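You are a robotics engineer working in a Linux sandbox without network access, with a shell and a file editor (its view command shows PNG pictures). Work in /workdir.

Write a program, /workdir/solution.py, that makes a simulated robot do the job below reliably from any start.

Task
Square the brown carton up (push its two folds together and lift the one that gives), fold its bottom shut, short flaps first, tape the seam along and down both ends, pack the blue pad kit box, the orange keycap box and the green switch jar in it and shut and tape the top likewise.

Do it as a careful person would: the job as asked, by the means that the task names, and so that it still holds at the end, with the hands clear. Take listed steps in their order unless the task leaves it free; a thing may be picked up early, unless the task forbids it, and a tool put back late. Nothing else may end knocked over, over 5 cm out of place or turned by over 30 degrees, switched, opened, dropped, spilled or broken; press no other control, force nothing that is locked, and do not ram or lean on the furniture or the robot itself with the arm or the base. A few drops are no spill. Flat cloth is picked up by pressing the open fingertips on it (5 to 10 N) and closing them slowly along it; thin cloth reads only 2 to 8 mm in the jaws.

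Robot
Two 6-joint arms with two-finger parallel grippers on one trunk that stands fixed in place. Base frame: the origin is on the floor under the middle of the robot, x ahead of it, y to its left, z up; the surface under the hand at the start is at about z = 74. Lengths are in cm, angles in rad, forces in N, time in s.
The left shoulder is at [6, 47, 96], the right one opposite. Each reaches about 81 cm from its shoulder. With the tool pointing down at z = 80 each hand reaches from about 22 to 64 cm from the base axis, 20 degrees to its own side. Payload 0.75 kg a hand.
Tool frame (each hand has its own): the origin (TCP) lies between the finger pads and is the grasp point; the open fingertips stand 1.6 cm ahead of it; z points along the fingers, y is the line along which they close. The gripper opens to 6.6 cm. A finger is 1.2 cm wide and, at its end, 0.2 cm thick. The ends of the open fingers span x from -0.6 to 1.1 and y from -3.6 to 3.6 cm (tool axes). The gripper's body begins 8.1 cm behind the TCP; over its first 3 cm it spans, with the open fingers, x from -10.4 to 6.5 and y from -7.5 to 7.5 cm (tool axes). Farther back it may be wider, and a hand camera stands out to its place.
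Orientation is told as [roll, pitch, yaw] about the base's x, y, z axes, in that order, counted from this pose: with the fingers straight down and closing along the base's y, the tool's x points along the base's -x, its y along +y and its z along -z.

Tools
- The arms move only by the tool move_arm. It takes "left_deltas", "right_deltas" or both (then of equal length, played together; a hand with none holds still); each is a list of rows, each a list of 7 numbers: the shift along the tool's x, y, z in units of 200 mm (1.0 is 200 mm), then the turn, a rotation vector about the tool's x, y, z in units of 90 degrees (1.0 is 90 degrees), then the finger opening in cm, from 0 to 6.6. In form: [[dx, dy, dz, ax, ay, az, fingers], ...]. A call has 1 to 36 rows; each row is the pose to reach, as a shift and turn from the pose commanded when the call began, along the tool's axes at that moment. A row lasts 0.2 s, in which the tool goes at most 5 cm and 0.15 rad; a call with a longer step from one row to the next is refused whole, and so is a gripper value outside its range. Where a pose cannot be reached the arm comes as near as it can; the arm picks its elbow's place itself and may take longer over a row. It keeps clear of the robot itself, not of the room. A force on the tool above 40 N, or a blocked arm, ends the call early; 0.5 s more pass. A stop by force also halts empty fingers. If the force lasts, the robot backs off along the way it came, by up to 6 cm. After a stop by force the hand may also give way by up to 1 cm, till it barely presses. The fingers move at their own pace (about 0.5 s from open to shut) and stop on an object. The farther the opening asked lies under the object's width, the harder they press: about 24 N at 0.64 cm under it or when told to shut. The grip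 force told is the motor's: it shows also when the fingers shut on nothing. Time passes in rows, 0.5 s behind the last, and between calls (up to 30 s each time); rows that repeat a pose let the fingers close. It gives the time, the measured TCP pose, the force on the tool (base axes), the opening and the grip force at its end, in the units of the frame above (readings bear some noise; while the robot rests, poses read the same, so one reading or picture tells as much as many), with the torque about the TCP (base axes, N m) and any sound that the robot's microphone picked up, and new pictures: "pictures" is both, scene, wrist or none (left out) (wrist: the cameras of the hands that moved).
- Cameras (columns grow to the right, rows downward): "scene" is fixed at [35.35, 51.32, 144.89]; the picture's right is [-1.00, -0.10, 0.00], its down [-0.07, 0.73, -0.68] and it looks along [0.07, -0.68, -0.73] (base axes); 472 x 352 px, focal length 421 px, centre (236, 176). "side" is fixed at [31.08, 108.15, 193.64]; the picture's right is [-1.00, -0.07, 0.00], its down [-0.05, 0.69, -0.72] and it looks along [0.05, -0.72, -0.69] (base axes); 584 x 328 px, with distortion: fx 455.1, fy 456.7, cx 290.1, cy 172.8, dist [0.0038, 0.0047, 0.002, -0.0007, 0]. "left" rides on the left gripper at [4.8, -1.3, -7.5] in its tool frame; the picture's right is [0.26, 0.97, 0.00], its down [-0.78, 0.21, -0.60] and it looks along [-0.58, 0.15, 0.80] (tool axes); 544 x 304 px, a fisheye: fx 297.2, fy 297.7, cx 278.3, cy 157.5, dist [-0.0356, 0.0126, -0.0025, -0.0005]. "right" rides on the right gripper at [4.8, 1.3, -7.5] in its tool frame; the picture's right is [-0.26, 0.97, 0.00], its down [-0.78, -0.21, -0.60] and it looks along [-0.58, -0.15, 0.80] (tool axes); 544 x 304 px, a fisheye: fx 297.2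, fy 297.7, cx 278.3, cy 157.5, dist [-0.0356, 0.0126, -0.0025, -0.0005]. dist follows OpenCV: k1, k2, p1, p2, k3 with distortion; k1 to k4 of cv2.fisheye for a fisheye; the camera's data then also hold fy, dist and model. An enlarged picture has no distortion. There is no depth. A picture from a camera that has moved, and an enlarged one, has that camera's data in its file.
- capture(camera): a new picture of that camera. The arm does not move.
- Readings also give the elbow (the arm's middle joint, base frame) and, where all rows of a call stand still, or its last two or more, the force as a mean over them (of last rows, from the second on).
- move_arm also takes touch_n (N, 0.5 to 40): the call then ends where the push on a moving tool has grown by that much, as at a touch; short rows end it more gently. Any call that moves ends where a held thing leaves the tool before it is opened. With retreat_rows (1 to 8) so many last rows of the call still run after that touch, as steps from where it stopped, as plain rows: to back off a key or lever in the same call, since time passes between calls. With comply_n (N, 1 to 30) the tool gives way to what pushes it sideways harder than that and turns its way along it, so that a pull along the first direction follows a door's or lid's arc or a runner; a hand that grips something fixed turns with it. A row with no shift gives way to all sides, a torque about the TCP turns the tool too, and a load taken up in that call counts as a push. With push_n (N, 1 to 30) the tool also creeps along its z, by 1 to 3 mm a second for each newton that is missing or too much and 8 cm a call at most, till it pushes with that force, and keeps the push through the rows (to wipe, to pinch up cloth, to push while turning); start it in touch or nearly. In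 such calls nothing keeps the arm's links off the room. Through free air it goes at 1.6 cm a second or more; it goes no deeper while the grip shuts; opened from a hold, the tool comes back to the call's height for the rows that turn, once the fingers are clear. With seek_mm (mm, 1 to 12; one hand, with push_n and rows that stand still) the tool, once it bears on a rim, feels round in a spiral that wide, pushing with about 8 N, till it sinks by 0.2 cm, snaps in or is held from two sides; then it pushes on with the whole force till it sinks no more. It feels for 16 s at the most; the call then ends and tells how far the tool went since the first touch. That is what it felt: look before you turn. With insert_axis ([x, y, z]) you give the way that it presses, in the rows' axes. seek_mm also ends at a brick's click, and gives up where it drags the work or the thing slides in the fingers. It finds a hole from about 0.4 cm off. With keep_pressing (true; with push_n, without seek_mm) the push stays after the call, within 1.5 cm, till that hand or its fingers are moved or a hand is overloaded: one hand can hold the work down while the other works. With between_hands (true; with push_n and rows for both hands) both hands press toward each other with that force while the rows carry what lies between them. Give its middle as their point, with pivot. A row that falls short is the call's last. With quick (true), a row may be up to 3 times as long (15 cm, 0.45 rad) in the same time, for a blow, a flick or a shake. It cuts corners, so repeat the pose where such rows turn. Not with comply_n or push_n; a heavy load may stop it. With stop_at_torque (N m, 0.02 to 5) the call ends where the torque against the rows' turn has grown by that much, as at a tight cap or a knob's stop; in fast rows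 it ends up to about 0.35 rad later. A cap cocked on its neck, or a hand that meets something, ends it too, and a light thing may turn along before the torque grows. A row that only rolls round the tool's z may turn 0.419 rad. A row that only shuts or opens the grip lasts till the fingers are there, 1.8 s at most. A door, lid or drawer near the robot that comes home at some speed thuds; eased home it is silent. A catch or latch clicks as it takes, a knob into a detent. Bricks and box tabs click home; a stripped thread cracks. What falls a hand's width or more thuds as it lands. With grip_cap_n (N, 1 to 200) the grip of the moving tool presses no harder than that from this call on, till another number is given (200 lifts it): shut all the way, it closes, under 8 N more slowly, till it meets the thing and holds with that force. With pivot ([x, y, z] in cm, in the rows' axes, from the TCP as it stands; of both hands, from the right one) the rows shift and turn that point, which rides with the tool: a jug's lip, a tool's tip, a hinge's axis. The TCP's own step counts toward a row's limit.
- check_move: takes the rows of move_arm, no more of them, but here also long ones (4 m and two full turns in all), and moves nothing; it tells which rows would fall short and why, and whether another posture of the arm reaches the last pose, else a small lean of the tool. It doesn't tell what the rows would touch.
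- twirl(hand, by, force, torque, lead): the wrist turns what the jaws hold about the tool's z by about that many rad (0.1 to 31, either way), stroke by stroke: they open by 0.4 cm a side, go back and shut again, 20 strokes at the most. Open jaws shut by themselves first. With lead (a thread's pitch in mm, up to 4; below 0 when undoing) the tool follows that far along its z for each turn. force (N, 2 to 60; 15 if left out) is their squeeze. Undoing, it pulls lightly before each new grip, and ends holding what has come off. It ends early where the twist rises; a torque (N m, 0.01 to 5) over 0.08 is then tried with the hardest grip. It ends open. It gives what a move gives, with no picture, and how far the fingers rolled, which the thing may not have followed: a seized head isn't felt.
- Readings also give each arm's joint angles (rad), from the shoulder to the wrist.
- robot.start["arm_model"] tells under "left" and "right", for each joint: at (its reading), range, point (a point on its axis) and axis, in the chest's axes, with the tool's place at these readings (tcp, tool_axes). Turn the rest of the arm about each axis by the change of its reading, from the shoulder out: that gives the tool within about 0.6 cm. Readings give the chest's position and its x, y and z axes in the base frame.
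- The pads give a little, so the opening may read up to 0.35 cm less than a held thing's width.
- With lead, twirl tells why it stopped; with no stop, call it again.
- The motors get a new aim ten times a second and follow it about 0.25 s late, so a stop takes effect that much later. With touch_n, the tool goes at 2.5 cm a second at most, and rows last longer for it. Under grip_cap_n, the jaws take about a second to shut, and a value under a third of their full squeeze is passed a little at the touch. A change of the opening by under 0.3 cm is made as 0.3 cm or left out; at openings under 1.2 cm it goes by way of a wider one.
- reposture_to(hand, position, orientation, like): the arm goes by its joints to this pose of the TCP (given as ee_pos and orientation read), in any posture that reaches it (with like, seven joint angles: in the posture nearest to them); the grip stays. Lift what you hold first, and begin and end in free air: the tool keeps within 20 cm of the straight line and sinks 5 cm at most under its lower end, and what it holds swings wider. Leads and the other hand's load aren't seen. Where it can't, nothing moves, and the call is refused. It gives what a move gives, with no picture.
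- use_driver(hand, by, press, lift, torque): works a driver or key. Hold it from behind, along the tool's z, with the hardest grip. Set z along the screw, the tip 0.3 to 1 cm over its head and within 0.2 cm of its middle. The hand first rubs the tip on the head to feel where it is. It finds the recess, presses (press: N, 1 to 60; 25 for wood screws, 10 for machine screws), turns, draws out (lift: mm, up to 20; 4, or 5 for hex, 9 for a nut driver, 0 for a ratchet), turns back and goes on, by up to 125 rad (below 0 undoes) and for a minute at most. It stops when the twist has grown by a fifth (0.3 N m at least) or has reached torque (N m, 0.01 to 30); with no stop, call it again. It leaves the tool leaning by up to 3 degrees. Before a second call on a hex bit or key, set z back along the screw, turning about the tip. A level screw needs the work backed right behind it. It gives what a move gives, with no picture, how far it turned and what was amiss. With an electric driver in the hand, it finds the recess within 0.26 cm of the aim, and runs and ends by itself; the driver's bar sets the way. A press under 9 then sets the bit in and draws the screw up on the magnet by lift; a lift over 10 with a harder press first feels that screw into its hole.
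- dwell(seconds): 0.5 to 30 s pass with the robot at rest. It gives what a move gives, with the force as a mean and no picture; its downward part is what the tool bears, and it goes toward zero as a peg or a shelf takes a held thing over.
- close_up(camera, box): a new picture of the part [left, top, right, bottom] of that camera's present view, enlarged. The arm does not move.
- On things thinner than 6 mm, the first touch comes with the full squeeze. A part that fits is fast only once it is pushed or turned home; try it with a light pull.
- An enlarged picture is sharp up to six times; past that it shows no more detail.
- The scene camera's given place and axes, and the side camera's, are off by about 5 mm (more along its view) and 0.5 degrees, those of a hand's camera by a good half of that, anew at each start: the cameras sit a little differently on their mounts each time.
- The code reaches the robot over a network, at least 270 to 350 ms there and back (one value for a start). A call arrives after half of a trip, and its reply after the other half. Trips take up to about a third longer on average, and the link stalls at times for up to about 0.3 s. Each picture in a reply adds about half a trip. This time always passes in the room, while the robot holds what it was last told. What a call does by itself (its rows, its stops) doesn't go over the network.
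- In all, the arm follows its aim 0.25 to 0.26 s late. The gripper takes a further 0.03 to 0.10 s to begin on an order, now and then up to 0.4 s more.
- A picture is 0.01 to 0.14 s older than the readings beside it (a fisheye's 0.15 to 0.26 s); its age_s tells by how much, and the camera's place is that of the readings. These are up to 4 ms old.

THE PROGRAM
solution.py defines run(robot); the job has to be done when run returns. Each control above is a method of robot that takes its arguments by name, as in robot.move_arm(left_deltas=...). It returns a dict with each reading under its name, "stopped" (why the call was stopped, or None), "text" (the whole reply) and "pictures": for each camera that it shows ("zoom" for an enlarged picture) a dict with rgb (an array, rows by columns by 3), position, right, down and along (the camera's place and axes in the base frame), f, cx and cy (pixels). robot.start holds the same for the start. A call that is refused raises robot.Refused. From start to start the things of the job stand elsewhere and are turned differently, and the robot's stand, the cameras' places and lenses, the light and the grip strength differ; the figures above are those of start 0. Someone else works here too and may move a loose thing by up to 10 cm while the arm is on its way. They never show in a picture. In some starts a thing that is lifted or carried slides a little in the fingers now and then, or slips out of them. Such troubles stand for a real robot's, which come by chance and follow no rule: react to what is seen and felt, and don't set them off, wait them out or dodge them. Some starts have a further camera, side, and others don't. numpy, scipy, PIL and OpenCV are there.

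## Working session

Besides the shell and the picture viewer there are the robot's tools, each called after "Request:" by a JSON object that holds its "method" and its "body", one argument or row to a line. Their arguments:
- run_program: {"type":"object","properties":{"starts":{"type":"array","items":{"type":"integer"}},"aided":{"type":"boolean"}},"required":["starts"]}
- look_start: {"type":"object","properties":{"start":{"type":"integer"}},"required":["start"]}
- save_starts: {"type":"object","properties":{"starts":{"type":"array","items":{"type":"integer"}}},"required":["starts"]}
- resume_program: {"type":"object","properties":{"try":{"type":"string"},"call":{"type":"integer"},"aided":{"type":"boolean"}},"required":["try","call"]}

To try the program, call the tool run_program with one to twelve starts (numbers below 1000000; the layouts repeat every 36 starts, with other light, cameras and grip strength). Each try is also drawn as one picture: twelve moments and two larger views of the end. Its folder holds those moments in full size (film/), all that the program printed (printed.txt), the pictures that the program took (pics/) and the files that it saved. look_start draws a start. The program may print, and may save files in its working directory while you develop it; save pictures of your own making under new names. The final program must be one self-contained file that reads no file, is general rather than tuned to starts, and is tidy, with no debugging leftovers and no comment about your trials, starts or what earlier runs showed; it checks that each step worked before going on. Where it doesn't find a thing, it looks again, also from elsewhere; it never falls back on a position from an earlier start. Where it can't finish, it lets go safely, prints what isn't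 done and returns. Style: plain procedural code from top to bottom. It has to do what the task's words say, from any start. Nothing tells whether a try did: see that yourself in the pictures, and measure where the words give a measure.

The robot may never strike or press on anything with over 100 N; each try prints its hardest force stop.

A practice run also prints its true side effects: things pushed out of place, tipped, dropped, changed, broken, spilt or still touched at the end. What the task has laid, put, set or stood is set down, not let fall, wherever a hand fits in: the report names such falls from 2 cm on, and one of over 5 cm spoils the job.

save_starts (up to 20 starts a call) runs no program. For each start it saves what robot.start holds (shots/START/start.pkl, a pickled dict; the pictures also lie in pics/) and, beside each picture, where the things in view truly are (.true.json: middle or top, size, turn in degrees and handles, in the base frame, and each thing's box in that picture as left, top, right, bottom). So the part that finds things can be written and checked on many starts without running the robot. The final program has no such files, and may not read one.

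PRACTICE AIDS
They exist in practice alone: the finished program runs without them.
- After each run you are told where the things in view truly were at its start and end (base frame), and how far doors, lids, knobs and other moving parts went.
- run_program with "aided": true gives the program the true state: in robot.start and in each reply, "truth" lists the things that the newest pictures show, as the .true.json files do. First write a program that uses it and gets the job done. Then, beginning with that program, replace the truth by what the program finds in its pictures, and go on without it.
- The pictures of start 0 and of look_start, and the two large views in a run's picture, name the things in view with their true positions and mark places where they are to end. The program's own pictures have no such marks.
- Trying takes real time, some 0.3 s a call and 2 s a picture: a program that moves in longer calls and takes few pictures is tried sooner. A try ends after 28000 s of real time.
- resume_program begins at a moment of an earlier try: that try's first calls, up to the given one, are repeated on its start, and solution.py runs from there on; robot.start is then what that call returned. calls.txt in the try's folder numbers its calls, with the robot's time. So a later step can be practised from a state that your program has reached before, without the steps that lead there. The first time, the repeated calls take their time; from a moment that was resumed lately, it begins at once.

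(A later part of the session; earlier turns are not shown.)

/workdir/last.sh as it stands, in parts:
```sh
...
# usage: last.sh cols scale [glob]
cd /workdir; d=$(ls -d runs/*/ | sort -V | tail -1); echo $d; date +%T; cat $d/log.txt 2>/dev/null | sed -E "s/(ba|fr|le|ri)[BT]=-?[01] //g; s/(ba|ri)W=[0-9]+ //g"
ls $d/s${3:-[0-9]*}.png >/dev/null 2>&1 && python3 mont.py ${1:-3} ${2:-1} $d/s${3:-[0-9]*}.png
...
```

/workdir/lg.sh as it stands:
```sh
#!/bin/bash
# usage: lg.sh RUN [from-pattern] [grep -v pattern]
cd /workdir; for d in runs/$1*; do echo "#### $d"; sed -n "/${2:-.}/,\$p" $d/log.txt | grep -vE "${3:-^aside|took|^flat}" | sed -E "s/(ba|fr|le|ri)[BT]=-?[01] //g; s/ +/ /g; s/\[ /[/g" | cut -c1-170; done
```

Request:
{"method": "run_program", "body": {
  "starts": [100,127,104,105,106,110],
  "aided": true
}}

```text
start 100: the program ran to its end; ended at 1122 s after 968 calls; force stops 0; side effects: none; picture: runs/065_start100/film.png
truly, at the start (base frame, cm): brown carton middle [46.4, -6.2, 74.2], turned -106.0 degrees; blue pad kit box middle [32.9, 18.1, 75.9], turned 38.0 degrees; brown carton inside top [42.1, -5.0, 81.8], turned -106.0 degrees; orange keycap box middle [46.5, 24.4, 75.3], turned -93.0 degrees; green switch jar middle [55.3, 18.2, 76.2], turned -100.0 degrees; brown carton back bottom flap middle [33.8, -18.3, 75.1], turned to 0.0 degrees (shut 90.0, open 0.0); brown carton front bottom flap middle [37.8, -3.8, 74.2], turned to 0.0 degrees (shut 90.0, open 0.0); brown carton right bottom flap middle [33.2, -21.7, 74.4], turned to -0.0 degrees (shut 90.0, open 0.0); brown carton left bottom flap middle [39.2, -0.6, 74.8], turned to 0.0 degrees (shut 90.0, open 0.0); brown carton back wall middle [42.3, -20.7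, 75.1], turned to 178.0 degrees (shut 90.0, open 0.0); brown carton right wall middle [41.4, -24.1, 74.4], turned to 2.0 degrees (shut 90.0, open 0.0); brown carton left wall middle [47.3, -2.9, 74.8], turned to 2.0 degrees (shut 90.0, open 0.0); brown carton back top flap middle [50.9, -23.1, 75.1], turned to 0.0 degrees (shut 90.0, open 0.0); green plug middle [43.4, 48.5, 74.5], turned -90.0 degrees; brown carton right top flap middle [49.5, -26.4, 74.4], turned to -0.0 degrees (shut 90.0, open 0.0); brown carton front top flap middle [54.9, -8.7, 74.2], turned to 0.0 degrees (shut 90.0, open 0.0)
truly, at the end (base frame, cm): brown carton middle [34.4, 5.7, 79.2], turned -9.0 degrees; blue pad kit box middle [30.7, 30.4, 76.7], turned 22.0 degrees; brown carton inside top [33.3, -1.9, 74.8], turned -9.0 degrees; orange keycap box middle [48.4, 27.2, 75.3], turned 1.0 degrees; green switch jar middle [55.3, 18.2, 76.2], turned -100.0 degrees; green plug middle [43.4, 48.5, 74.5], turned -90.0 degrees; green cable middle [33.8, 53.5, 74.3]; brown carton back top flap middle [32.5, -11.6, 87.5], turned to -32.1 degrees (shut 90.0, open 0.0); brown carton front top flap middle [34.7, 7.6, 87.6], turned to -31.7 degrees (shut 90.0, open 0.0); brown carton left top flap middle [22.5, -0.3, 87.7], turned to -0.7 degrees (shut 90.0, open 0.0); brown carton front bottom flap middle [33.9, 1.9, 74.2], turned to 90.2 degrees (shut 90.0, open 0.0); green plug middle [43.4, 58.5, 74.5], turned -90.0 degrees; second keyboard half middle [54.8, 53.7, 76.1], turned -90.0 degrees; brown carton left bottom flap middle [26.4, -0.7, 74.6], turned to 89.9 degrees (shut 90.0, open 0.0); brown carton left wall middle [22.6, -0.4, 79.2], turned to 87.5 degrees (shut 90.0, open 0.0);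 brown carton back wall middle [32.8, -9.6, 79.2], turned to 92.5 degrees (shut 90.0, open 0.0)
truly, parts that move: brown carton back bottom flap turns from 90 (shut) to 0 (open) degrees: 0 at the start, -5.4 to 90.4 on the way, 90.2 at the end; brown carton front bottom flap turns from 90 (shut) to 0 (open) degrees: 0 at the start, -4.7 to 90.4 on the way, 90.2 at the end; brown carton right bottom flap turns from 90 (shut) to 0 (open) degrees: -0 at the start, -0 to 152 on the way, 89.9 at the end; brown carton left bottom flap turns from 90 (shut) to 0 (open) degrees: 0 at the start, -0.7 to 151 on the way, 89.9 at the end; brown carton back wall turns from 90 (shut) to 0 (open) degrees: 178 at the start, 45 to 178 on the way, 92.5 at the end; brown carton right wall turns from 90 (shut) to 0 (open) degrees: 2 at the start, 2 to 135 on the way, 87.5 at the end; brown carton left wall turns from 90 (shut) to 0 (open) degrees: 2 at the start, 2 to 135 on the way, 87.5 at the end; brown carton back top flap turns from 90 (shut) to 0 (open) degrees: 0 at the start, -64.2 to 3.5 on the way, -32.1 at the end

start 127: the program ran to its end; ended at 1009 s after 841 calls; force stops 0; side effects: carton left top is still touched; carton back top is still touched; picture: runs/065_start127/film.png
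truly, at the start (base frame, cm): brown carton middle [48.2, -4.4, 74.2], turned -87.0 degrees; blue pad kit box middle [47.5, 16.2, 75.9], turned 89.0 degrees; brown carton inside top [43.8, -4.7, 81.8], turned -87.0 degrees; orange keycap box middle [57.3, 15.6, 75.3], turned 97.0 degrees; green switch jar middle [66.1, 15.2, 76.2], turned -113.0 degrees; brown carton front bottom flap middle [39.4, -4.9, 74.2], turned to 0.0 degrees (shut 90.0, open 0.0); brown carton left bottom flap middle [39.5, -1.4, 74.8], turned to 0.0 degrees (shut 90.0, open 0.0); brown carton back bottom flap middle [40.2, -19.9, 75.1], turned to 0.0 degrees (shut 90.0, open 0.0); brown carton left wall middle [48.0, -0.9, 74.8], turned to 2.0 degrees (shut 90.0, open 0.0); brown carton back wall middle [49.1, -19.4, 75.1], turned to 178.0 degrees (shut 90.0, open 0.0); brown carton left top flap middle [56.5, -0.4, 74.8], turned to 0.0 degrees (shut 90.0, open 0.0); green cable middle [43.8, 53.5, 74.3]; brown carton front top flap middle [57.1, -3.9, 74.2], turned to 0.0 degrees (shut 90.0, open 0.0); brown carton back top flap middle [57.9, -18.9, 75.1], turned to 0.0 degrees (shut 90.0, open 0.0)
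truly, at the end (base frame, cm): brown carton middle [35.3, 1.8, 81.0], turned -21.0 degrees; blue pad kit box middle [27.4, -3.9, 74.0], turned 75.0 degrees; brown carton inside top [35.2, -5.6, 76.1], turned -21.0 degrees; orange keycap box middle [56.6, 24.8, 75.3], turned 94.0 degrees; green switch jar middle [57.8, 14.4, 76.3], turned -119.0 degrees; brown carton back top flap middle [27.1, -13.5, 87.0], turned to -11.8 degrees (shut 90.0, open 0.0); brown carton right top flap middle [38.8, -9.0, 92.7], turned to -1.4 degrees (shut 90.0, open 0.0); brown carton front top flap middle [32.1, 3.9, 88.6], turned to -33.3 degrees (shut 90.0, open 0.0); brown carton left top flap middle [20.1, -1.9, 82.7], turned to 1.1 degrees (shut 90.0, open 0.0); brown carton back wall middle [31.4, -13.0, 79.3], turned to 92.6 degrees (shut 90.0, open 0.0); brown carton right wall middle [42.7, -9.1, 85.2], turned to 87.4 degrees (shut 90.0, open 0.0); brown carton right bottom flap middle [41.6, -8.2, 79.3], turned to 89.8 degrees (shut 90.0, open 0.0); brown carton back bottom flap middle [34.9, -9.5, 75.2], turned to 88.7 degrees (shut 90.0, open 0.0); brown carton left wall middle [24.0, -2.1, 75.1], turned to 87.4 degrees (shut 90.0, open 0.0); brown carton front bottom flap middle [36.5, -1.9, 76.0], turned to 90.1 degrees (shut 90.0, open 0.0); brown carton left bottom flap middle [29.4, -3.2, 72.7], turned to 89.8 degrees (shut 90.0, open 0.0)
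truly, parts that move: brown carton front bottom flap turns from 90 (shut) to 0 (open) degrees: 0 at the start, -1.3 to 90.3 on the way, 90.1 at the end; brown carton left bottom flap turns from 90 (shut) to 0 (open) degrees: 0 at the start, -0.8 to 151.4 on the way, 89.8 at the end; brown carton back bottom flap turns from 90 (shut) to 0 (open) degrees: 0 at the start, -1.5 to 90.3 on the way, 88.7 at the end; brown carton left wall turns from 90 (shut) to 0 (open) degrees: 2 at the start, 2 to 135 on the way, 87.4 at the end; brown carton back wall turns from 90 (shut) to 0 (open) degrees: 178 at the start, 45 to 178 on the way, 92.6 at the end; brown carton left top flap turns from 90 (shut) to 0 (open) degrees: 0 at the start, -0.9 to 1.1 on the way, 1.1 at the end; brown carton front top flap turns from 90 (shut) to 0 (open) degrees: 0 at the start, -66.6 to 4 on the way, -33.3 at the end; brown carton back top flap turns from 90 (shut) to 0 (open) degrees: 0 at the start, -31.4 to 3.4 on the way, -11.8 at the end

start 104: the program ran to its end; ended at 922 s after 726 calls; force stops 4, the hardest at 41 N; side effects: none; picture: runs/065_start104/film.png
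truly, at the start (base frame, cm): brown carton middle [37.3, -4.0, 74.2], turned -90.0 degrees; blue pad kit box middle [28.5, 14.5, 75.9], turned 125.0 degrees; brown carton inside top [32.8, -4.0, 81.8], turned -90.0 degrees; orange keycap box middle [40.9, 19.8, 75.3], turned 77.0 degrees; green switch jar middle [50.3, 19.0, 76.2], turned -90.0 degrees; brown carton left wall middle [37.3, -0.5, 74.8], turned to 2.0 degrees (shut 90.0, open 0.0); brown carton left top flap middle [45.8, -0.5, 74.8], turned to 0.0 degrees (shut 90.0, open 0.0); brown carton left bottom flap middle [28.8, -0.5, 74.8], turned to 0.0 degrees (shut 90.0, open 0.0); brown carton back bottom flap middle [28.4, -19.0, 75.1], turned to 0.0 degrees (shut 90.0, open 0.0); brown carton front bottom flap middle [28.4, -4.0, 74.2], turned to 0.0 degrees (shut 90.0, open 0.0); brown carton front top flap middle [46.2, -4.0, 74.2], turned to 0.0 degrees (shut 90.0, open 0.0); brown carton right bottom flap middle [28.8, -22.5, 74.4], turned to -0.0 degrees (shut 90.0, open 0.0); brown carton back wall middle [37.3, -19.0, 75.1], turned to 178.0 degrees (shut 90.0, open 0.0); brown carton right wall middle [37.3, -22.5, 74.4], turned to 2.0 degrees (shut 90.0, open 0.0); brown carton back top flap middle [46.2, -19.0, 75.1], turned to 0.0 degrees (shut 90.0, open 0.0); green plug middle [38.4, 48.5, 74.5], turned -90.0 degrees
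truly, at the end (base frame, cm): brown carton middle [39.3, 4.7, 76.4], turned -82.0 degrees; blue pad kit box middle [54.5, 27.3, 75.9], turned 179.0 degrees; brown carton inside top [35.1, 2.6, 83.9], turned -82.0 degrees; orange keycap box middle [40.1, 30.6, 75.3], turned 174.0 degrees; green switch jar middle [50.3, 19.0, 76.2], turned -89.0 degrees; brown carton left wall middle [38.8, 8.4, 81.5], turned to 31.5 degrees (shut 90.0, open 0.0); brown carton left bottom flap middle [30.4, 7.3, 81.5], turned to 0.1 degrees (shut 90.0, open 0.0); brown carton right wall middle [41.7, -13.0, 76.7], turned to 31.5 degrees (shut 90.0, open 0.0); brown carton back wall middle [41.2, -9.3, 81.9], turned to 148.5 degrees (shut 90.0, open 0.0); brown carton left top flap middle [47.2, 9.6, 81.5], turned to 0.1 degrees (shut 90.0, open 0.0); brown carton right bottom flap middle [33.3, -14.2, 76.7], turned to 0.2 degrees (shut 90.0, open 0.0); brown carton front bottom flap middle [30.5, 3.5, 76.5], turned to 1.1 degrees (shut 90.0, open 0.0); brown carton back bottom flap middle [32.4, -10.5, 81.8], turned to 0.1 degrees (shut 90.0, open 0.0); brown carton front top flap middle [48.1, 5.9, 76.5], turned to 1.3 degrees (shut 90.0, open 0.0); brown carton right top flap middle [50.1, -11.9, 76.8], turned to 0.6 degrees (shut 90.0, open 0.0); brown carton back top flap middle [50.0, -8.1, 81.9], turned to 0.1 degrees (shut 90.0, open 0.0)
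truly, parts that move: brown carton left wall turns from 90 (shut) to 0 (open) degrees: 2 at the start, 2 to 92.7 on the way, 31.5 at the end; brown carton left top flap turns from 90 (shut) to 0 (open) degrees: 0 at the start, 0 to 0.1 on the way, 0.1 at the end; brown carton left bottom flap turns from 90 (shut) to 0 (open) degrees: 0 at the start, 0 to 0.4 on the way, 0.1 at the end; brown carton back bottom flap turns from 90 (shut) to 0 (open) degrees: 0 at the start, 0 to 0.1 on the way, 0.1 at the end; brown carton front bottom flap turns from 90 (shut) to 0 (open) degrees: 0 at the start, 0 to 1.1 on the way, 1.1 at the end; brown carton front top flap turns from 90 (shut) to 0 (open) degrees: 0 at the start, 0 to 1.4 on the way, 1.3 at the end; brown carton right bottom flap turns from 90 (shut) to 0 (open) degrees: -0 at the start, -0 to 0.2 on the way, 0.2 at the end; brown carton back wall turns from 90 (shut) to 0 (open) degrees: 178 at the start, 87.3 to 178 on the way, 148.5 at the end

start 105: the program ran to its end; ended at 1486 s after 1283 calls; force stops 3, the hardest at 42 N; side effects: none; picture: runs/065_start105/film.png
truly, at the start (base frame, cm): brown carton middle [33.3, -21.9, 74.2], turned -76.0 degrees; blue pad kit box middle [29.8, 1.4, 75.9], turned -56.0 degrees; brown carton inside top [29.0, -23.0, 81.8], turned -76.0 degrees; orange keycap box middle [41.6, 10.8, 75.3], turned -94.0 degrees; green switch jar middle [50.8, 4.1, 76.2], turned -76.0 degrees; brown carton back wall middle [37.0, -36.4, 75.1], turned to 178.0 degrees (shut 90.0, open 0.0); brown carton back bottom flap middle [28.3, -38.6, 75.1], turned to 0.0 degrees (shut 90.0, open 0.0); brown carton back top flap middle [45.6, -34.2, 75.1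], turned to 0.0 degrees (shut 90.0, open 0.0); brown carton left wall middle [32.4, -18.5, 74.8], turned to 2.0 degrees (shut 90.0, open 0.0); brown carton left top flap middle [40.7, -16.4, 74.8], turned to 0.0 degrees (shut 90.0, open 0.0); brown carton front bottom flap middle [24.7, -24.0, 74.2], turned to 0.0 degrees (shut 90.0, open 0.0); brown carton left bottom flap middle [24.2, -20.5, 74.8], turned to 0.0 degrees (shut 90.0, open 0.0); brown carton front top flap middle [41.9, -19.7, 74.2], turned to 0.0 degrees (shut 90.0, open 0.0); red tape gun middle [43.3, -58.6, 76.9], turned -9.0 degrees; leaflet middle [68.4, -23.3, 87.3], turned -75.0 degrees
truly, at the end (base frame, cm): brown carton middle [35.1, 6.7, 79.2], turned -9.0 degrees; blue pad kit box middle [27.0, 0.2, 76.6], turned 80.0 degrees; brown carton inside top [33.9, -0.9, 74.8], turned -9.0 degrees; orange keycap box middle [39.7, -2.1, 76.0], turned -100.0 degrees; green switch jar middle [33.4, -2.8, 76.6], turned -119.0 degrees; brown carton front top flap middle [34.5, 2.9, 84.3], turned to 90.3 degrees (shut 90.0, open 0.0); brown carton right top flap middle [40.9, -1.8, 83.9], turned to 90.0 degrees (shut 90.0, open 0.0); brown carton back top flap middle [32.7, -4.6, 84.3], turned to 90.2 degrees (shut 90.0, open 0.0); brown carton left top flap middle [26.3, 0.2, 83.9], turned to 90.0 degrees (shut 90.0, open 0.0); brown carton right wall middle [44.6, -2.6, 79.2], turned to 92.4 degrees (shut 90.0, open 0.0); brown carton front bottom flap middle [34.5, 2.9, 74.2], turned to 90.0 degrees (shut 90.0, open 0.0); brown carton right bottom flap middle [40.9, -1.8, 74.5], turned to 89.7 degrees (shut 90.0, open 0.0); brown carton left wall middle [22.5, 0.9, 79.2], turned to 92.4 degrees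 (shut 90.0, open 0.0); brown carton back wall middle [32.1, -8.4, 79.2], turned to 87.6 degrees (shut 90.0, open 0.0); leaflet middle [68.4, -23.3, 87.3], turned -75.0 degrees; brown carton left bottom flap middle [26.3, 0.2, 74.5], turned to 89.7 degrees (shut 90.0, open 0.0)
truly, parts that move: brown carton back wall turns from 90 (shut) to 0 (open) degrees: 178 at the start, 45 to 178 on the way, 87.6 at the end; brown carton back bottom flap turns from 90 (shut) to 0 (open) degrees: 0 at the start, -3.8 to 90.3 on the way, 90 at the end; brown carton back top flap turns from 90 (shut) to 0 (open) degrees: 0 at the start, -43.2 to 90.3 on the way, 90.2 at the end; brown carton left wall turns from 90 (shut) to 0 (open) degrees: 2 at the start, 2 to 135 on the way, 92.4 at the end; brown carton left top flap turns from 90 (shut) to 0 (open) degrees: 0 at the start, -1.1 to 132.8 on the way, 90 at the end; brown carton front bottom flap turns from 90 (shut) to 0 (open) degrees: 0 at the start, -5.2 to 90.3 on the way, 90 at the end; brown carton left bottom flap turns from 90 (shut) to 0 (open) degrees: 0 at the start, 0 to 144.3 on the way, 89.7 at the end; brown carton front top flap turns from 90 (shut) to 0 (open) degrees: 0 at the start, -33.8 to 90.3 on the way, 90.3 at the end

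start 106: the program ran to its end; ended at 1519 s after 1300 calls; force stops 0; side effects: none; picture: runs/065_start106/film.png
truly, at the start (base frame, cm): brown carton middle [40.7, -17.4, 74.2], turned -64.0 degrees; blue pad kit box middle [35.0, 14.8, 75.9], turned 9.0 degrees; brown carton inside top [36.7, -19.4, 81.8], turned -64.0 degrees; orange keycap box middle [47.6, 8.6, 75.3], turned 83.0 degrees; green switch jar middle [57.0, 9.4, 76.2], turned -94.0 degrees; brown carton left bottom flap middle [31.6, -18.0, 74.8], turned to 0.0 degrees (shut 90.0, open 0.0); brown carton front bottom flap middle [32.7, -21.3, 74.2], turned to 0.0 degrees (shut 90.0, open 0.0); brown carton left wall middle [39.2, -14.3, 74.8], turned to 2.0 degrees (shut 90.0, open 0.0); brown carton left top flap middle [46.9, -10.6, 74.8], turned to 0.0 degrees (shut 90.0, open 0.0); brown carton back bottom flap middle [39.2, -34.8, 75.1], turned to 0.0 degrees (shut 90.0, open 0.0); brown carton back wall middle [47.2, -30.9, 75.1], turned to 178.0 degrees (shut 90.0, open 0.0); brown carton front top flap middle [48.7, -13.6, 74.2], turned to 0.0 degrees (shut 90.0, open 0.0); brown carton right bottom flap middle [41.1, -37.8, 74.4], turned to -0.0 degrees (shut 90.0, open 0.0); brown carton right wall middle [48.8, -34.1, 74.4], turned to 2.0 degrees (shut 90.0, open 0.0); brown carton back top flap middle [55.2, -27.1, 75.1], turned to 0.0 degrees (shut 90.0, open 0.0); green plug middle [43.4, 38.5, 74.5], turned -90.0 degrees
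truly, at the end (base frame, cm): brown carton middle [38.3, 5.3, 79.2], turned -8.0 degrees; blue pad kit box middle [30.7, -1.1, 76.6], turned -100.0 degrees; brown carton front top flap middle [37.8, 1.5, 84.3], turned to 90.2 degrees (shut 90.0, open 0.0); brown carton right top flap middle [44.5, -3.3, 83.9], turned to 89.9 degrees (shut 90.0, open 0.0); brown carton left top flap middle [29.9, -1.3, 83.9], turned to 89.9 degrees (shut 90.0, open 0.0); brown carton back top flap middle [36.7, -6.1, 84.3], turned to 90.2 degrees (shut 90.0, open 0.0); brown carton right wall middle [48.3, -3.9, 79.2], turned to 90.0 degrees (shut 90.0, open 0.0); brown carton left wall middle [26.2, -0.8, 79.2], turned to 90.0 degrees (shut 90.0, open 0.0); brown carton back wall middle [36.2, -9.9, 79.2], turned to 90.0 degrees (shut 90.0, open 0.0); leaflet middle [73.3, -22.0, 87.3], turned -89.0 degrees; brown carton left bottom flap middle [30.0, -1.3, 74.5], turned to 89.7 degrees (shut 90.0, open 0.0); brown carton back bottom flap middle [36.7, -6.1, 74.2], turned to 90.0 degrees (shut 90.0, open 0.0); green plug middle [43.4, 38.5, 74.5], turned -90.0 degrees; green cable middle [33.8, 43.5, 74.3]; red tape gun middle [45.6, -52.7, 76.9], turned -26.0 degrees; second keyboard half middle [54.8, 43.7, 76.1], turned -90.0 degrees
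truly, parts that move: brown carton left bottom flap turns from 90 (shut) to 0 (open) degrees: 0 at the start, -0.4 to 146.9 on the way, 89.7 at the end; brown carton front bottom flap turns from 90 (shut) to 0 (open) degrees: 0 at the start, -6.5 to 90.4 on the way, 90 at the end; brown carton left wall turns from 90 (shut) to 0 (open) degrees: 2 at the start, 2 to 135 on the way, 90 at the end; brown carton left top flap turns from 90 (shut) to 0 (open) degrees: 0 at the start, 0 to 130 on the way, 89.9 at the end; brown carton back bottom flap turns from 90 (shut) to 0 (open) degrees: 0 at the start, -5.7 to 90.5 on the way, 90 at the end; brown carton back wall turns from 90 (shut) to 0 (open) degrees: 178 at the start, 45 to 178 on the way, 90 at the end; brown carton front top flap turns from 90 (shut) to 0 (open) degrees: 0 at the start, -65.4 to 90.3 on the way, 90.2 at the end; brown carton right bottom flap turns from 90 (shut) to 0 (open) degrees: -0 at the start, -0 to 152.2 on the way, 89.7 at the end

start 110: the program ran to its end; ended at 1432 s after 1263 calls; force stops 0; side effects: none; picture: runs/065_start110/film.png
truly, at the start (base frame, cm): brown carton middle [37.3, -19.0, 74.2], turned -90.0 degrees; blue pad kit box middle [27.0, 1.2, 75.9], turned -17.0 degrees; brown carton inside top [32.8, -19.0, 81.8], turned -90.0 degrees; orange keycap box middle [38.9, 9.5, 75.3], turned -95.0 degrees; green switch jar middle [50.3, 4.0, 76.2], turned -90.0 degrees; brown carton back top flap middle [46.2, -34.0, 75.1], turned to 0.0 degrees (shut 90.0, open 0.0); brown carton right top flap middle [45.8, -37.5, 74.4], turned to -0.0 degrees (shut 90.0, open 0.0); brown carton back wall middle [37.3, -34.0, 75.1], turned to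 178.0 degrees (shut 90.0, open 0.0); brown carton right wall middle [37.3, -37.5, 74.4], turned to 2.0 degrees (shut 90.0, open 0.0); brown carton left wall middle [37.3, -15.5, 74.8], turned to 2.0 degrees (shut 90.0, open 0.0); red tape gun middle [39.3, -57.0, 76.9], turned -10.0 degrees; brown carton back bottom flap middle [28.4, -34.0, 75.1], turned to 0.0 degrees (shut 90.0, open 0.0); brown carton right bottom flap middle [28.8, -37.5, 74.4], turned to -0.0 degrees (shut 90.0, open 0.0); brown carton left bottom flap middle [28.8, -15.5, 74.8], turned to 0.0 degrees (shut 90.0, open 0.0); brown carton left top flap middle [45.8, -15.5, 74.8], turned to 0.0 degrees (shut 90.0, open 0.0); leaflet middle [68.3, -25.0, 87.3], turned -90.0 degrees
truly, at the end (base frame, cm): brown carton middle [37.2, 5.9, 79.2], turned -9.0 degrees; brown carton left top flap middle [28.9, -0.5, 83.9], turned to 89.9 degrees (shut 90.0, open 0.0); brown carton back top flap middle [35.8, -5.6, 84.3], turned to 90.2 degrees (shut 90.0, open 0.0); brown carton front top flap middle [36.6, 2.1, 84.3], turned to 90.2 degrees (shut 90.0, open 0.0); brown carton left wall middle [25.1, 0.0, 79.2], turned to 88.5 degrees (shut 90.0, open 0.0); brown carton back wall middle [35.2, -9.4, 79.2], turned to 91.5 degrees (shut 90.0, open 0.0); brown carton right top flap middle [43.5, -3.0, 83.9], turned to 89.9 degrees (shut 90.0, open 0.0); brown carton back bottom flap middle [35.8, -5.6, 74.2], turned to 90.0 degrees (shut 90.0, open 0.0); brown carton right wall middle [47.3, -3.5, 79.2], turned to 88.5 degrees (shut 90.0, open 0.0); green cable middle [28.8, 38.5, 74.3]; green plug middle [38.4, 33.5, 74.5], turned -90.0 degrees
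truly, parts that move: brown carton back top flap turns from 90 (shut) to 0 (open) degrees: 0 at the start, -55.5 to 90.3 on the way, 90.2 at the end; brown carton right top flap turns from 90 (shut) to 0 (open) degrees: -0 at the start, -2.1 to 148.4 on the way, 89.9 at the end; brown carton back wall turns from 90 (shut) to 0 (open) degrees: 178 at the start, 45 to 178 on the way, 91.5 at the end; brown carton right wall turns from 90 (shut) to 0 (open) degrees: 2 at the start, 2 to 135 on the way, 88.5 at the end; brown carton left wall turns from 90 (shut) to 0 (open) degrees: 2 at the start, 2 to 135 on the way, 88.5 at the end; brown carton back bottom flap turns from 90 (shut) to 0 (open) degrees: 0 at the start, -4.8 to 90.3 on the way, 90 at the end; brown carton right bottom flap turns from 90 (shut) to 0 (open) degrees: -0 at the start, -0 to 152.7 on the way, 89.7 at the end; brown carton left bottom flap turns from 90 (shut) to 0 (open) degrees: 0 at the start, 0 to 149.4 on the way, 89.7 at the end
```

```bash
cd /workdir && tail -qn1 runs/065_*/log.txt; F='s/w=\[[^]]*\]//; s/ g=.*//'; ./lg.sh 065_start104 '== cleared' '^==| press [lr]' | sed -E "$F" | cut -c1-120 | head -42; ./lg.sh 065_start100 '== spread' '^flat' | cut -c1-150 | head -20;  ./lg.sh 065_start127 '== closed' '^flat' | cut -c1-150 | head -24; grep -E '^(lift|hover \[|given)' runs/065_start1{00,05,06,10,27}/log.txt | cut -c10-80 | sed 's/.log.txt//' | paste - - -
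```

```text
FAILED the blue pad kit box is not packed
FAILED the carton is not squared up


DONE
FAILED not standing
#### runs/065_start104
tube: t=138 c=[37.3 -11.5 74.7] az=-90  leW=2 
tube: t=175 c=[37.8 -9.8 74.7] az=-89  leW=2 
lift [-0.36, 0.07] 1.0 0
hover [np.float64(0.05), np.float64(0.05)] span 39.44
given 0.14
 35 l p=[36. 8.9 75. ] err=[0.9 0.4 0.2] F=[7. -5. -2.] o=0.0
 35 r p=[35.3 -25.9 83.8] err=[-0.1 -0. -0.2] F=[0. -1. -5.] o=1.06
35: t=216 c=[38.3 -10.5 74.7] az=-90  leW=2 
tube: t=230 c=[38.2 -10.7 74.7] az=-89  leW=2 
lift [-0.36, 0.26] 1.3 0
hover [np.float64(0.04), np.float64(-0.02)] span 39.04
given 0.99
 35 l p=[36.2 8. 75. ] err=[0.8 0.4 0.2] F=[6. -2. 1.] o=0.0
 35 r p=[36.2 -27.8 84.1] err=[0.4 -0.9 -0. ] F=[-1. -6. -5.] o=1.42
35: t=272 c=[38.6 -10.2 78.5] az=-90  leW=32 
tube: t=293 c=[38.3 -10.2 77.3] az=-91  leW=23 
 90 r p=[36.7 -14.7 90.5] err=[1. -1.3 0.1] F=[-7. -14. 4.] o=5.21
90: t=326 c=[38.7 -4. 82.9] az=-91  leW=78 
 TEXT 274 stopped in row 1 (right hand): the held thing left the tool; the commanded pose is now the measured one
 STOPPED 274 stopped in row 1 (right hand): the held thing left the tool; the commanded pose is now the measured one
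press -0.03
 136 r p=[36. -5. 85.4] err=[0.2 -0.1 -0. ] F=[-5. -6. 3.] o=4.37
136: t=339 c=[40.1 -1.2 79.3] az=-82  leW=32 
tube: t=360 c=[40.1 -1.2 79.3] az=-82  leW=32 
 STOPPED 316 stopped in row 6 (left hand): the force on the tool passed its limit at 41 N (the readings are from after t
 90 r p=[40.2 -19.4 84.9] err=[0. 0. 0.] F=[2. 2. 0.] o=4.48
90: t=391 c=[40.1 -1.2 79.3] az=-82  leW=32 
tube: t=408 c=[40.1 -1.2 79.3] az=-82  leW=32 
 90 r p=[38. -5.5 91.5] err=[-0.1 -0.1 -0.2] F=[-7. -7. 0.] o=4.48
90: t=445 c=[40.3 -1.5 79.3] az=-82  leW=32 
tube: t=471 c=[40.2 -1.4 79.3] az=-83  leW=32 
 90 r p=[38. -5.7 91.5] err=[-0. -0.1 -0.3] F=[-7. -7. -0.] o=4.48
90: t=505 c=[40.2 -1.5 79.3] az=-83  leW=32 
tube: t=531 c=[40.2 -1.5 79.3] az=-83  leW=32 
 STOPPED 448 stopped in row 6 (left hand): the force on the tool passed its limit at 40 N (the readings are from after t
 90 r p=[39.9 -19.3 84.7] err=[0. 0. 0.] F=[4. 3. 0.] o=4.48
90: t=561 c=[40.2 -1.5 79.3] az=-83  leW=32 
tube: t=578 c=[40.2 -1.5 79.3] az=-83  leW=32 
 STOPPED 487 stopped in row 6 (left hand): the force on the tool passed its limit at 41 N (the readings are from after t
 90 r p=[40. -19.4 84.8] err=[0. 0. 0.] F=[3. 2. 0.] o=4.48
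90: t=610 c=[40.2 -1.5 79.3] az=-83  leW=32 
#### runs/065_start100
== spread call 734 t=897
 took blue pad kit box l p=[33.2 26.6 78.2] err=[-0.4 -0.1 -0.5] F=[3. -3. -8.] o=3.77 g=11.1
 took blue pad kit box l p=[33. 27.5 78.2] err=[-0.2 0.2 -0.4] F=[3. -3. -9.] o=3.74 g=11.4
 took blue pad kit box l p=[32.8 28.6 78.3] err=[-0.2 0.4 -0.4] F=[1. -2. -8.] o=3.74 g=12.0
 took blue pad kit box l p=[32.1 29.3 78.1] err=[-0.5 0.2 -0.6] F=[0. -0. -8.] o=3.79 g=11.5
 took blue pad kit box l p=[31.9 30.3 78. ] err=[-0.4 0.3 -0.7] F=[-1. 1. -9.] o=3.77 g=11.6
FAILED the blue pad kit box is not packed
#### runs/065_start127
== closed call 701 t=829
 squeeze l p=[41.8 4.5 84.4] err=[1. 1. -0.] F=[-7. 12. 5.] o=2.2 g=0.0
 squeeze r p=[38.4 -13.6 84.3] err=[0.6 -0.9 0.1] F=[-6. -11. 6.] o=2.24 g=0.0
squeeze: t=849 c=[40.1 -3.8 86.6] az=169 w=[-0. -0. -1.] baB=89 frB=90 leB=91 leW=87 riB=90 
 turned l p=[41.6 6.7 85.6] err=[1.5 1.5 -0.1] F=[-6. 10. 4.] o=2.24 g=0.9
 turned r p=[35.7 -11.2 85.6] err=[0.6 -0.7 -0.3] F=[-6. -9. 6.] o=2.24 g=0.1
turned: t=861 c=[40.2 -2.1 84.4] az=-34 w=[-0. 0. 1.] baB=89 frB=90 leB=90 leW=87 riB=90 
flipped: t=868 c=[39.9 -2.2 79.4] az=-35 w=[0. 0. 1.] baB=89 frB=90 leB=90 leW=87 riB=90 
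== flipped call 717 t=868
ready? [1.4 0.3 0. ] -15
ready? [-0.3 -0.4 0. ] 2
 spread l p=[42.1 10.6 87.4] err=[-1. -1.5 1. ] F=[-2. -5. 8.] o=6.61 g=0.9
 spread r p=[34. -15.9 88.3] err=[0.4 2.1 1.9] F=[2. 10. 17.] o=6.61 g=1.6
spread: t=928 c=[37.3 -4. 79.4] az=-18 w=[-0. -0. 1.] baB=89 baT=-31 frB=90 frT=-67 leB=90 leW=88 riB=90 
== spread call 766 t=932
 took blue pad kit box l p=[44.4 25.7 77.9] err=[-0.5 0.1 -0.7] F=[1. -2. -8.] o=5.47 g=9.8
 in l p=[32.2 -4.6 80.4] err=[0.4 -0.1 0.4] F=[2. -2. 1.] o=5.4 g=9.8
 down l p=[31.6 -4.6 78.3] err=[0.1 -0.1 0. ] F=[4. -5. 1.] o=5.36 g=10.0
 {'blue': (array([-9.9, -1.9, 0. ]), 2), 'oran': (array([9.8, 34. , 1.3]), 21), 'gree': (array([13.9, 24.4, 2.3]), -12)}
FAILED not standing
start100:lift [-0.26, 0.21] 1.0 0	start100:hover [np.float64(0.04), np.float64(0.08)] span 39.15	start100:given -0.01
start100:lift [-0.25, 0.16] 1.3 0	start100:hover [np.float64(0.06), np.float64(0.09)] span 39.67	start100:given 1.1
start105:lift [0.5, 0.36] 1.0 0	start105:hover [np.float64(0.04), np.float64(0.04)] span 39.37	start105:given 1.24
start106:lift [-0.01, -0.09] 1.0 0	start106:hover [np.float64(0.05), np.float64(0.1)] span 39.16	start106:given -0.0
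start106:lift [-0.01, -0.09] 1.3 0	start106:hover [np.float64(0.04), np.float64(0.08)] span 39.05	start106:given 1.34
start110:lift [-0.22, 0.27] 1.0 0	start110:hover [np.float64(0.06), np.float64(0.12)] span 39.3	start110:given 1.15
start127:lift [-0.39, -0.14] 1.0 0	start127:hover [np.float64(-0.05), np.float64(0.07)] span 39.52	start127:given 0.11
start127:lift [-0.44, -0.17] 1.3 0	start127:hover [np.float64(0.0), np.float64(0.11)] span 39.7	start127:given 1.24
```

```bash
cd /workdir && tail -qn7 runs/065_start105/log.txt | cut -c1-150; grep -E 'STOPPED|^closed|^ready|^spread|^tube' runs/065_start10[56]/log.txt runs/065_start110/log.txt | cut -c10- | sed -E "s/.log.txt//; s/(ba|fr|le|ri)[BT]=-?[01] //g; s/ +/ /g; s/w=\[[^]]*\]//" | cut -c1-130 | grep -v 'leW=2 '; grep -E 'blue|STOPPED' runs/065_start100/log.txt | head -6 | cut -c1-150
```

```text
           ~~~~~~~~~~~~^^
Refused: row 1 steps farther than a row can; nothing moved

start105:tube: t=278 c=[ 39.6 -16.3 77.8] az=-89  leW=27 
start105:tube: t=342 c=[40.3 -9.2 81.9] az=-89  leW=91 
start105:ready? [-1.7 1.5 0. ] 0
start105:ready? [0.4 1. 0. ] 0
start105:closed: t=772 c=[28.9 0.2 86.6] az=177  baB=90 frB=90 leB=90 leW=92 riB=90 
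start105: STOPPED 659 stopped in row 1 (left hand): the force on the tool passed its limit at 42 N (the readings are from after th
start105: STOPPED 660 stopped in row 8 (left hand): the force on the tool passed its limit at 42 N (the readings are from after th
start105: STOPPED 667 stopped in row 6 (left hand): the force on the tool passed its limit at 40 N (the readings are from after th
start105:ready? [-1. 0.8 0. ] -3
start105:spread: t=840 c=[33.7 -1.7 79.2] az=-16  baB=90 baT=-43 frB=90 frT=-34 leB=90 leW=92 riB=90 
start106:tube: t=376 c=[ 39. -12.5 77.6] az=-91  leW=26 
start106:tube: t=446 c=[39. -5.6 81.9] az=-91  leW=91 
start106:ready? [0.5 0.7 0. ] -1
start106:closed: t=870 c=[36.7 -5.1 86.6] az=171  baB=90 frB=90 leB=91 leW=90 riB=92 
start106:ready? [ 1.3 -0.2 0. ] 3
start106:spread: t=940 c=[35.4 -2.8 79.2] az=-10  baB=90 baT=-61 frB=90 frT=-65 leB=90 leW=90 riB=90 
start110:tube: t=269 c=[ 38.4 -15.7 77.5] az=-92  leW=24 
start110:tube: t=336 c=[38.8 -8.5 81.9] az=-91  leW=91 
start110:ready? [-1.3 1. 0. ] 0
start110:ready? [0.1 0.2 0. ] 0
start110:closed: t=744 c=[35.8 -5.1 86.6] az=163  baB=90 frB=90 leB=90 leW=87 riB=91 
start110:ready? [-0.3 0.7 0. ] -11
start110:ready? [0.4 0.2 0. ] 0
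start110:spread: t=840 c=[34.8 -2.1 79.2] az=-13  baB=90 baT=-56 frB=90 frT=-66 leB=90 leW=88 riB=90 
start110:closed: t=1425 c=[36.2 -1.7 79.2] az=-9  baB=90 baT=90 frT=90 leB=90 leT=90 leW=88 riT=90 
aside blue pad kit box [32.9 18.1 74. ] -5.1 (np.float32(2.0), array([33., 26., 74.]), array([1., 0., 0.]))
  took blue pad kit box l p=[33.  18.7 77.8] err=[-0.3  0.3 -0.8] F=[ 0. -0. -8.] o=5.4 g=11.4
  took blue pad kit box l p=[33.2 26.6 78.2] err=[-0.4 -0.1 -0.5] F=[ 3. -3. -8.] o=3.77 g=11.1
  took blue pad kit box l p=[33.  27.5 78.2] err=[-0.2  0.2 -0.4] F=[ 3. -3. -9.] o=3.74 g=11.4
  took blue pad kit box l p=[32.8 28.6 78.3] err=[-0.2  0.4 -0.4] F=[ 1. -2. -8.] o=3.74 g=12.0
  took blue pad kit box l p=[32.1 29.3 78.1] err=[-0.5  0.2 -0.6] F=[ 0. -0. -8.] o=3.79 g=11.5
```

```bash
cd /workdir && for s in 105 110; do sed -n '/FAILED/,$p' runs/065_start$s/log.txt | grep -E 'line|^    ' | head -8 | cut -c1-130; done; ./lg.sh 065_start105 '== hover' '^flat' | sed -n '1,/== closed/p' | sed -E 's/w=\[[^]]*\]//; s/ g=.*//' | cut -c1-110; python3 - <<'E'
import pickle,glob
for f in sorted(glob.glob('runs/065_start100/data/*'))[:60]:
    d=pickle.load(open(f,'rb')); t=d['truth'].get('blue pad kit box')
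    if t: 
        k=(t['centre'],t.get('tilt'))
        if k!=globals().get('k0'): print(f.split('/')[-1],d['call'],t)
        k0=k
E
```

```text
    ~~~~~~~~^^^^^^^^^^^^^^^^^^^^^^^^^^^^^^^^^^^^^^^^^^^^^^^^^^^^^^^^^^^^^^^^^^^^
  File "solution.py", line 253, in go_clear
    move(**low)
    ~~~~^^^^^^^
  File "solution.py", line 173, in move
    reply = S['reply'] = S['robot'].move_arm(**deltas, **options)
                         ~~~~~~~~~~~~~~~~~~~^^^^^^^^^^^^^^^^^^^^^
  File "solution.py", line 310, in g
#### runs/065_start105
== hover call 564 t=633
 wall r p=[44.8 -9.1 104.7] err=[2.1 -2. -0.1] F=[18. 8. -2.] o=2.21
 lean 16.1 side -0.8 roller [12.7 -0.7 -8.2]
wall: t=640 c=[34.8 -4.5 86.7] az=162  baB=90 baT=3 frB=90 leB=90 leW=90 riB=90 
 TEXT 575 heard: rip, rip, rip
 TEXT 576 heard: rip, rip
 on r p=[44.4 -8.4 111.5] err=[1.3 -1.2 0.2] F=[15. 8. 1.] o=2.22
 lean 16.4 side -1.6 roller [12.4 -0. -1.6]
on: t=656 c=[34.6 -4.5 86.6] az=162  baB=90 baT=4 frB=90 leB=90 leW=91 riB=90 
 sight lean 15.9 side -1.4 roller [12.2 -0.2 -1.6]
 mid r p=[42. -7.8 111.9] err=[4.4 -3.1 0.6] F=[21. 5. -0.] o=2.35
 lean 21.4 side 0.2 roller [11.7 -0.8 -0.8]
mid: t=665 c=[34. -4.8 87. ] az=162  baB=90 baT=6 frB=90 frT=-2 leB=90 leW=91 riB=90 
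== mid call 595 t=665
 TEXT 597 heard: snap, rip
 end r p=[26.5 -1.5 114. ] err=[0.8 -0.6 2.7] F=[4. 5. 9.] o=2.4
 lean 16.3 side -2.2 roller [-6.9 1.3 0.9]
end: t=680 c=[29.2 -1.1 86.6] az=173  baB=90 frB=90 leB=90 leW=92 riB=90 
 TEXT 602 heard: rip, rip, rip
 TEXT 603 heard: rip, rip
 tilt r p=[7.4 5.1 105.9] err=[0.1 -0.1 1.8] F=[-3. 4. 8.] o=2.21
 lean 60.2 side 1.5 roller [-14. 0.2 1. ]
tilt: t=694 c=[29.3 -1.1 86.6] az=173  baB=90 frB=90 leB=90 leW=92 riB=90 
 TEXT 608 heard: rip, rip, rip
 near r p=[12.8 4.3 102. ] err=[0.4 0.8 3.3] F=[-1. 4. 14.] o=2.77
 lean 72.8 side 1.7 roller [-6.2 1.2 1. ]
near: t=709 c=[29.3 -1.1 86.6] az=173  baB=90 frB=90 leB=90 leW=92 riB=90 
 off r p=[29.5 -2.5 118.9] err=[-0.1 -0.5 0.7] F=[-6. -10. -12.] o=2.17
 lean 7.8 side 8.3 roller [-6.8 -3.5 5.8]
off: t=724 c=[28.9 0.2 86.6] az=177  baB=90 frB=90 leB=90 leW=92 riB=90 
== taped call 620 t=724
 TEXT 621 heard: snap
{'name': 'red tape gun', 'centre': [45.6, -60.1, 76.9], 'size': [30.7, 12.5, 5.8], 'yaw': -8.0, 'tilt': 0, 'fo
closed: t=772 c=[28.9 0.2 86.6] az=177  baB=90 frB=90 leB=90 leW=92 riB=90 
== closed call 656 t=772
01_tube.pkl 12 {'name': 'blue pad kit box', 'centre': [32.9, 18.1, 75.9], 'size': [13.0, 5.4, 3.8], 'yaw': 38.0, 'tilt': 0, 'foot_top_z': [74.0, 77.8]}
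07_look_blue.pkl 76 {'name': 'blue pad kit box', 'centre': [32.5, 26.5, 75.9], 'size': [13.0, 5.4, 3.8], 'yaw': 2.0, 'tilt': 0, 'foot_top_z': [74.0, 77.8]}
34_open_top.pkl 698 {'name': 'blue pad kit box', 'centre': [32.4, 26.6, 75.9], 'size': [13.0, 5.4, 3.8], 'yaw': 3.0, 'tilt': 0, 'foot_top_z': [74.0, 77.8]}
41_spread_top.pkl 790 {'name': 'blue pad kit box', 'centre': [31.9, 27.1, 76.7], 'size': [13.0, 5.4, 3.8], 'yaw': 8.0, 'tilt': 90, 'foot_top_z': [74.0, 79.4]}
46_spread_top.pkl 837 {'name': 'blue pad kit box', 'centre': [31.8, 28.0, 76.7], 'size': [13.0, 5.4, 3.8], 'yaw': 12.0, 'tilt': 90, 'foot_top_z': [74.0, 79.4]}
51_spread_top.pkl 887 {'name': 'blue pad kit box', 'centre': [31.5, 28.8, 76.7], 'size': [13.0, 5.4, 3.8], 'yaw': 16.0, 'tilt': 90, 'foot_top_z': [74.0, 79.4]}
56_spread_top.pkl 935 {'name': 'blue pad kit box', 'centre': [31.2, 29.6, 76.7], 'size': [13.0, 5.4, 3.8], 'yaw': 19.0, 'tilt': 90, 'foot_top_z': [74.0, 79.4]}
```

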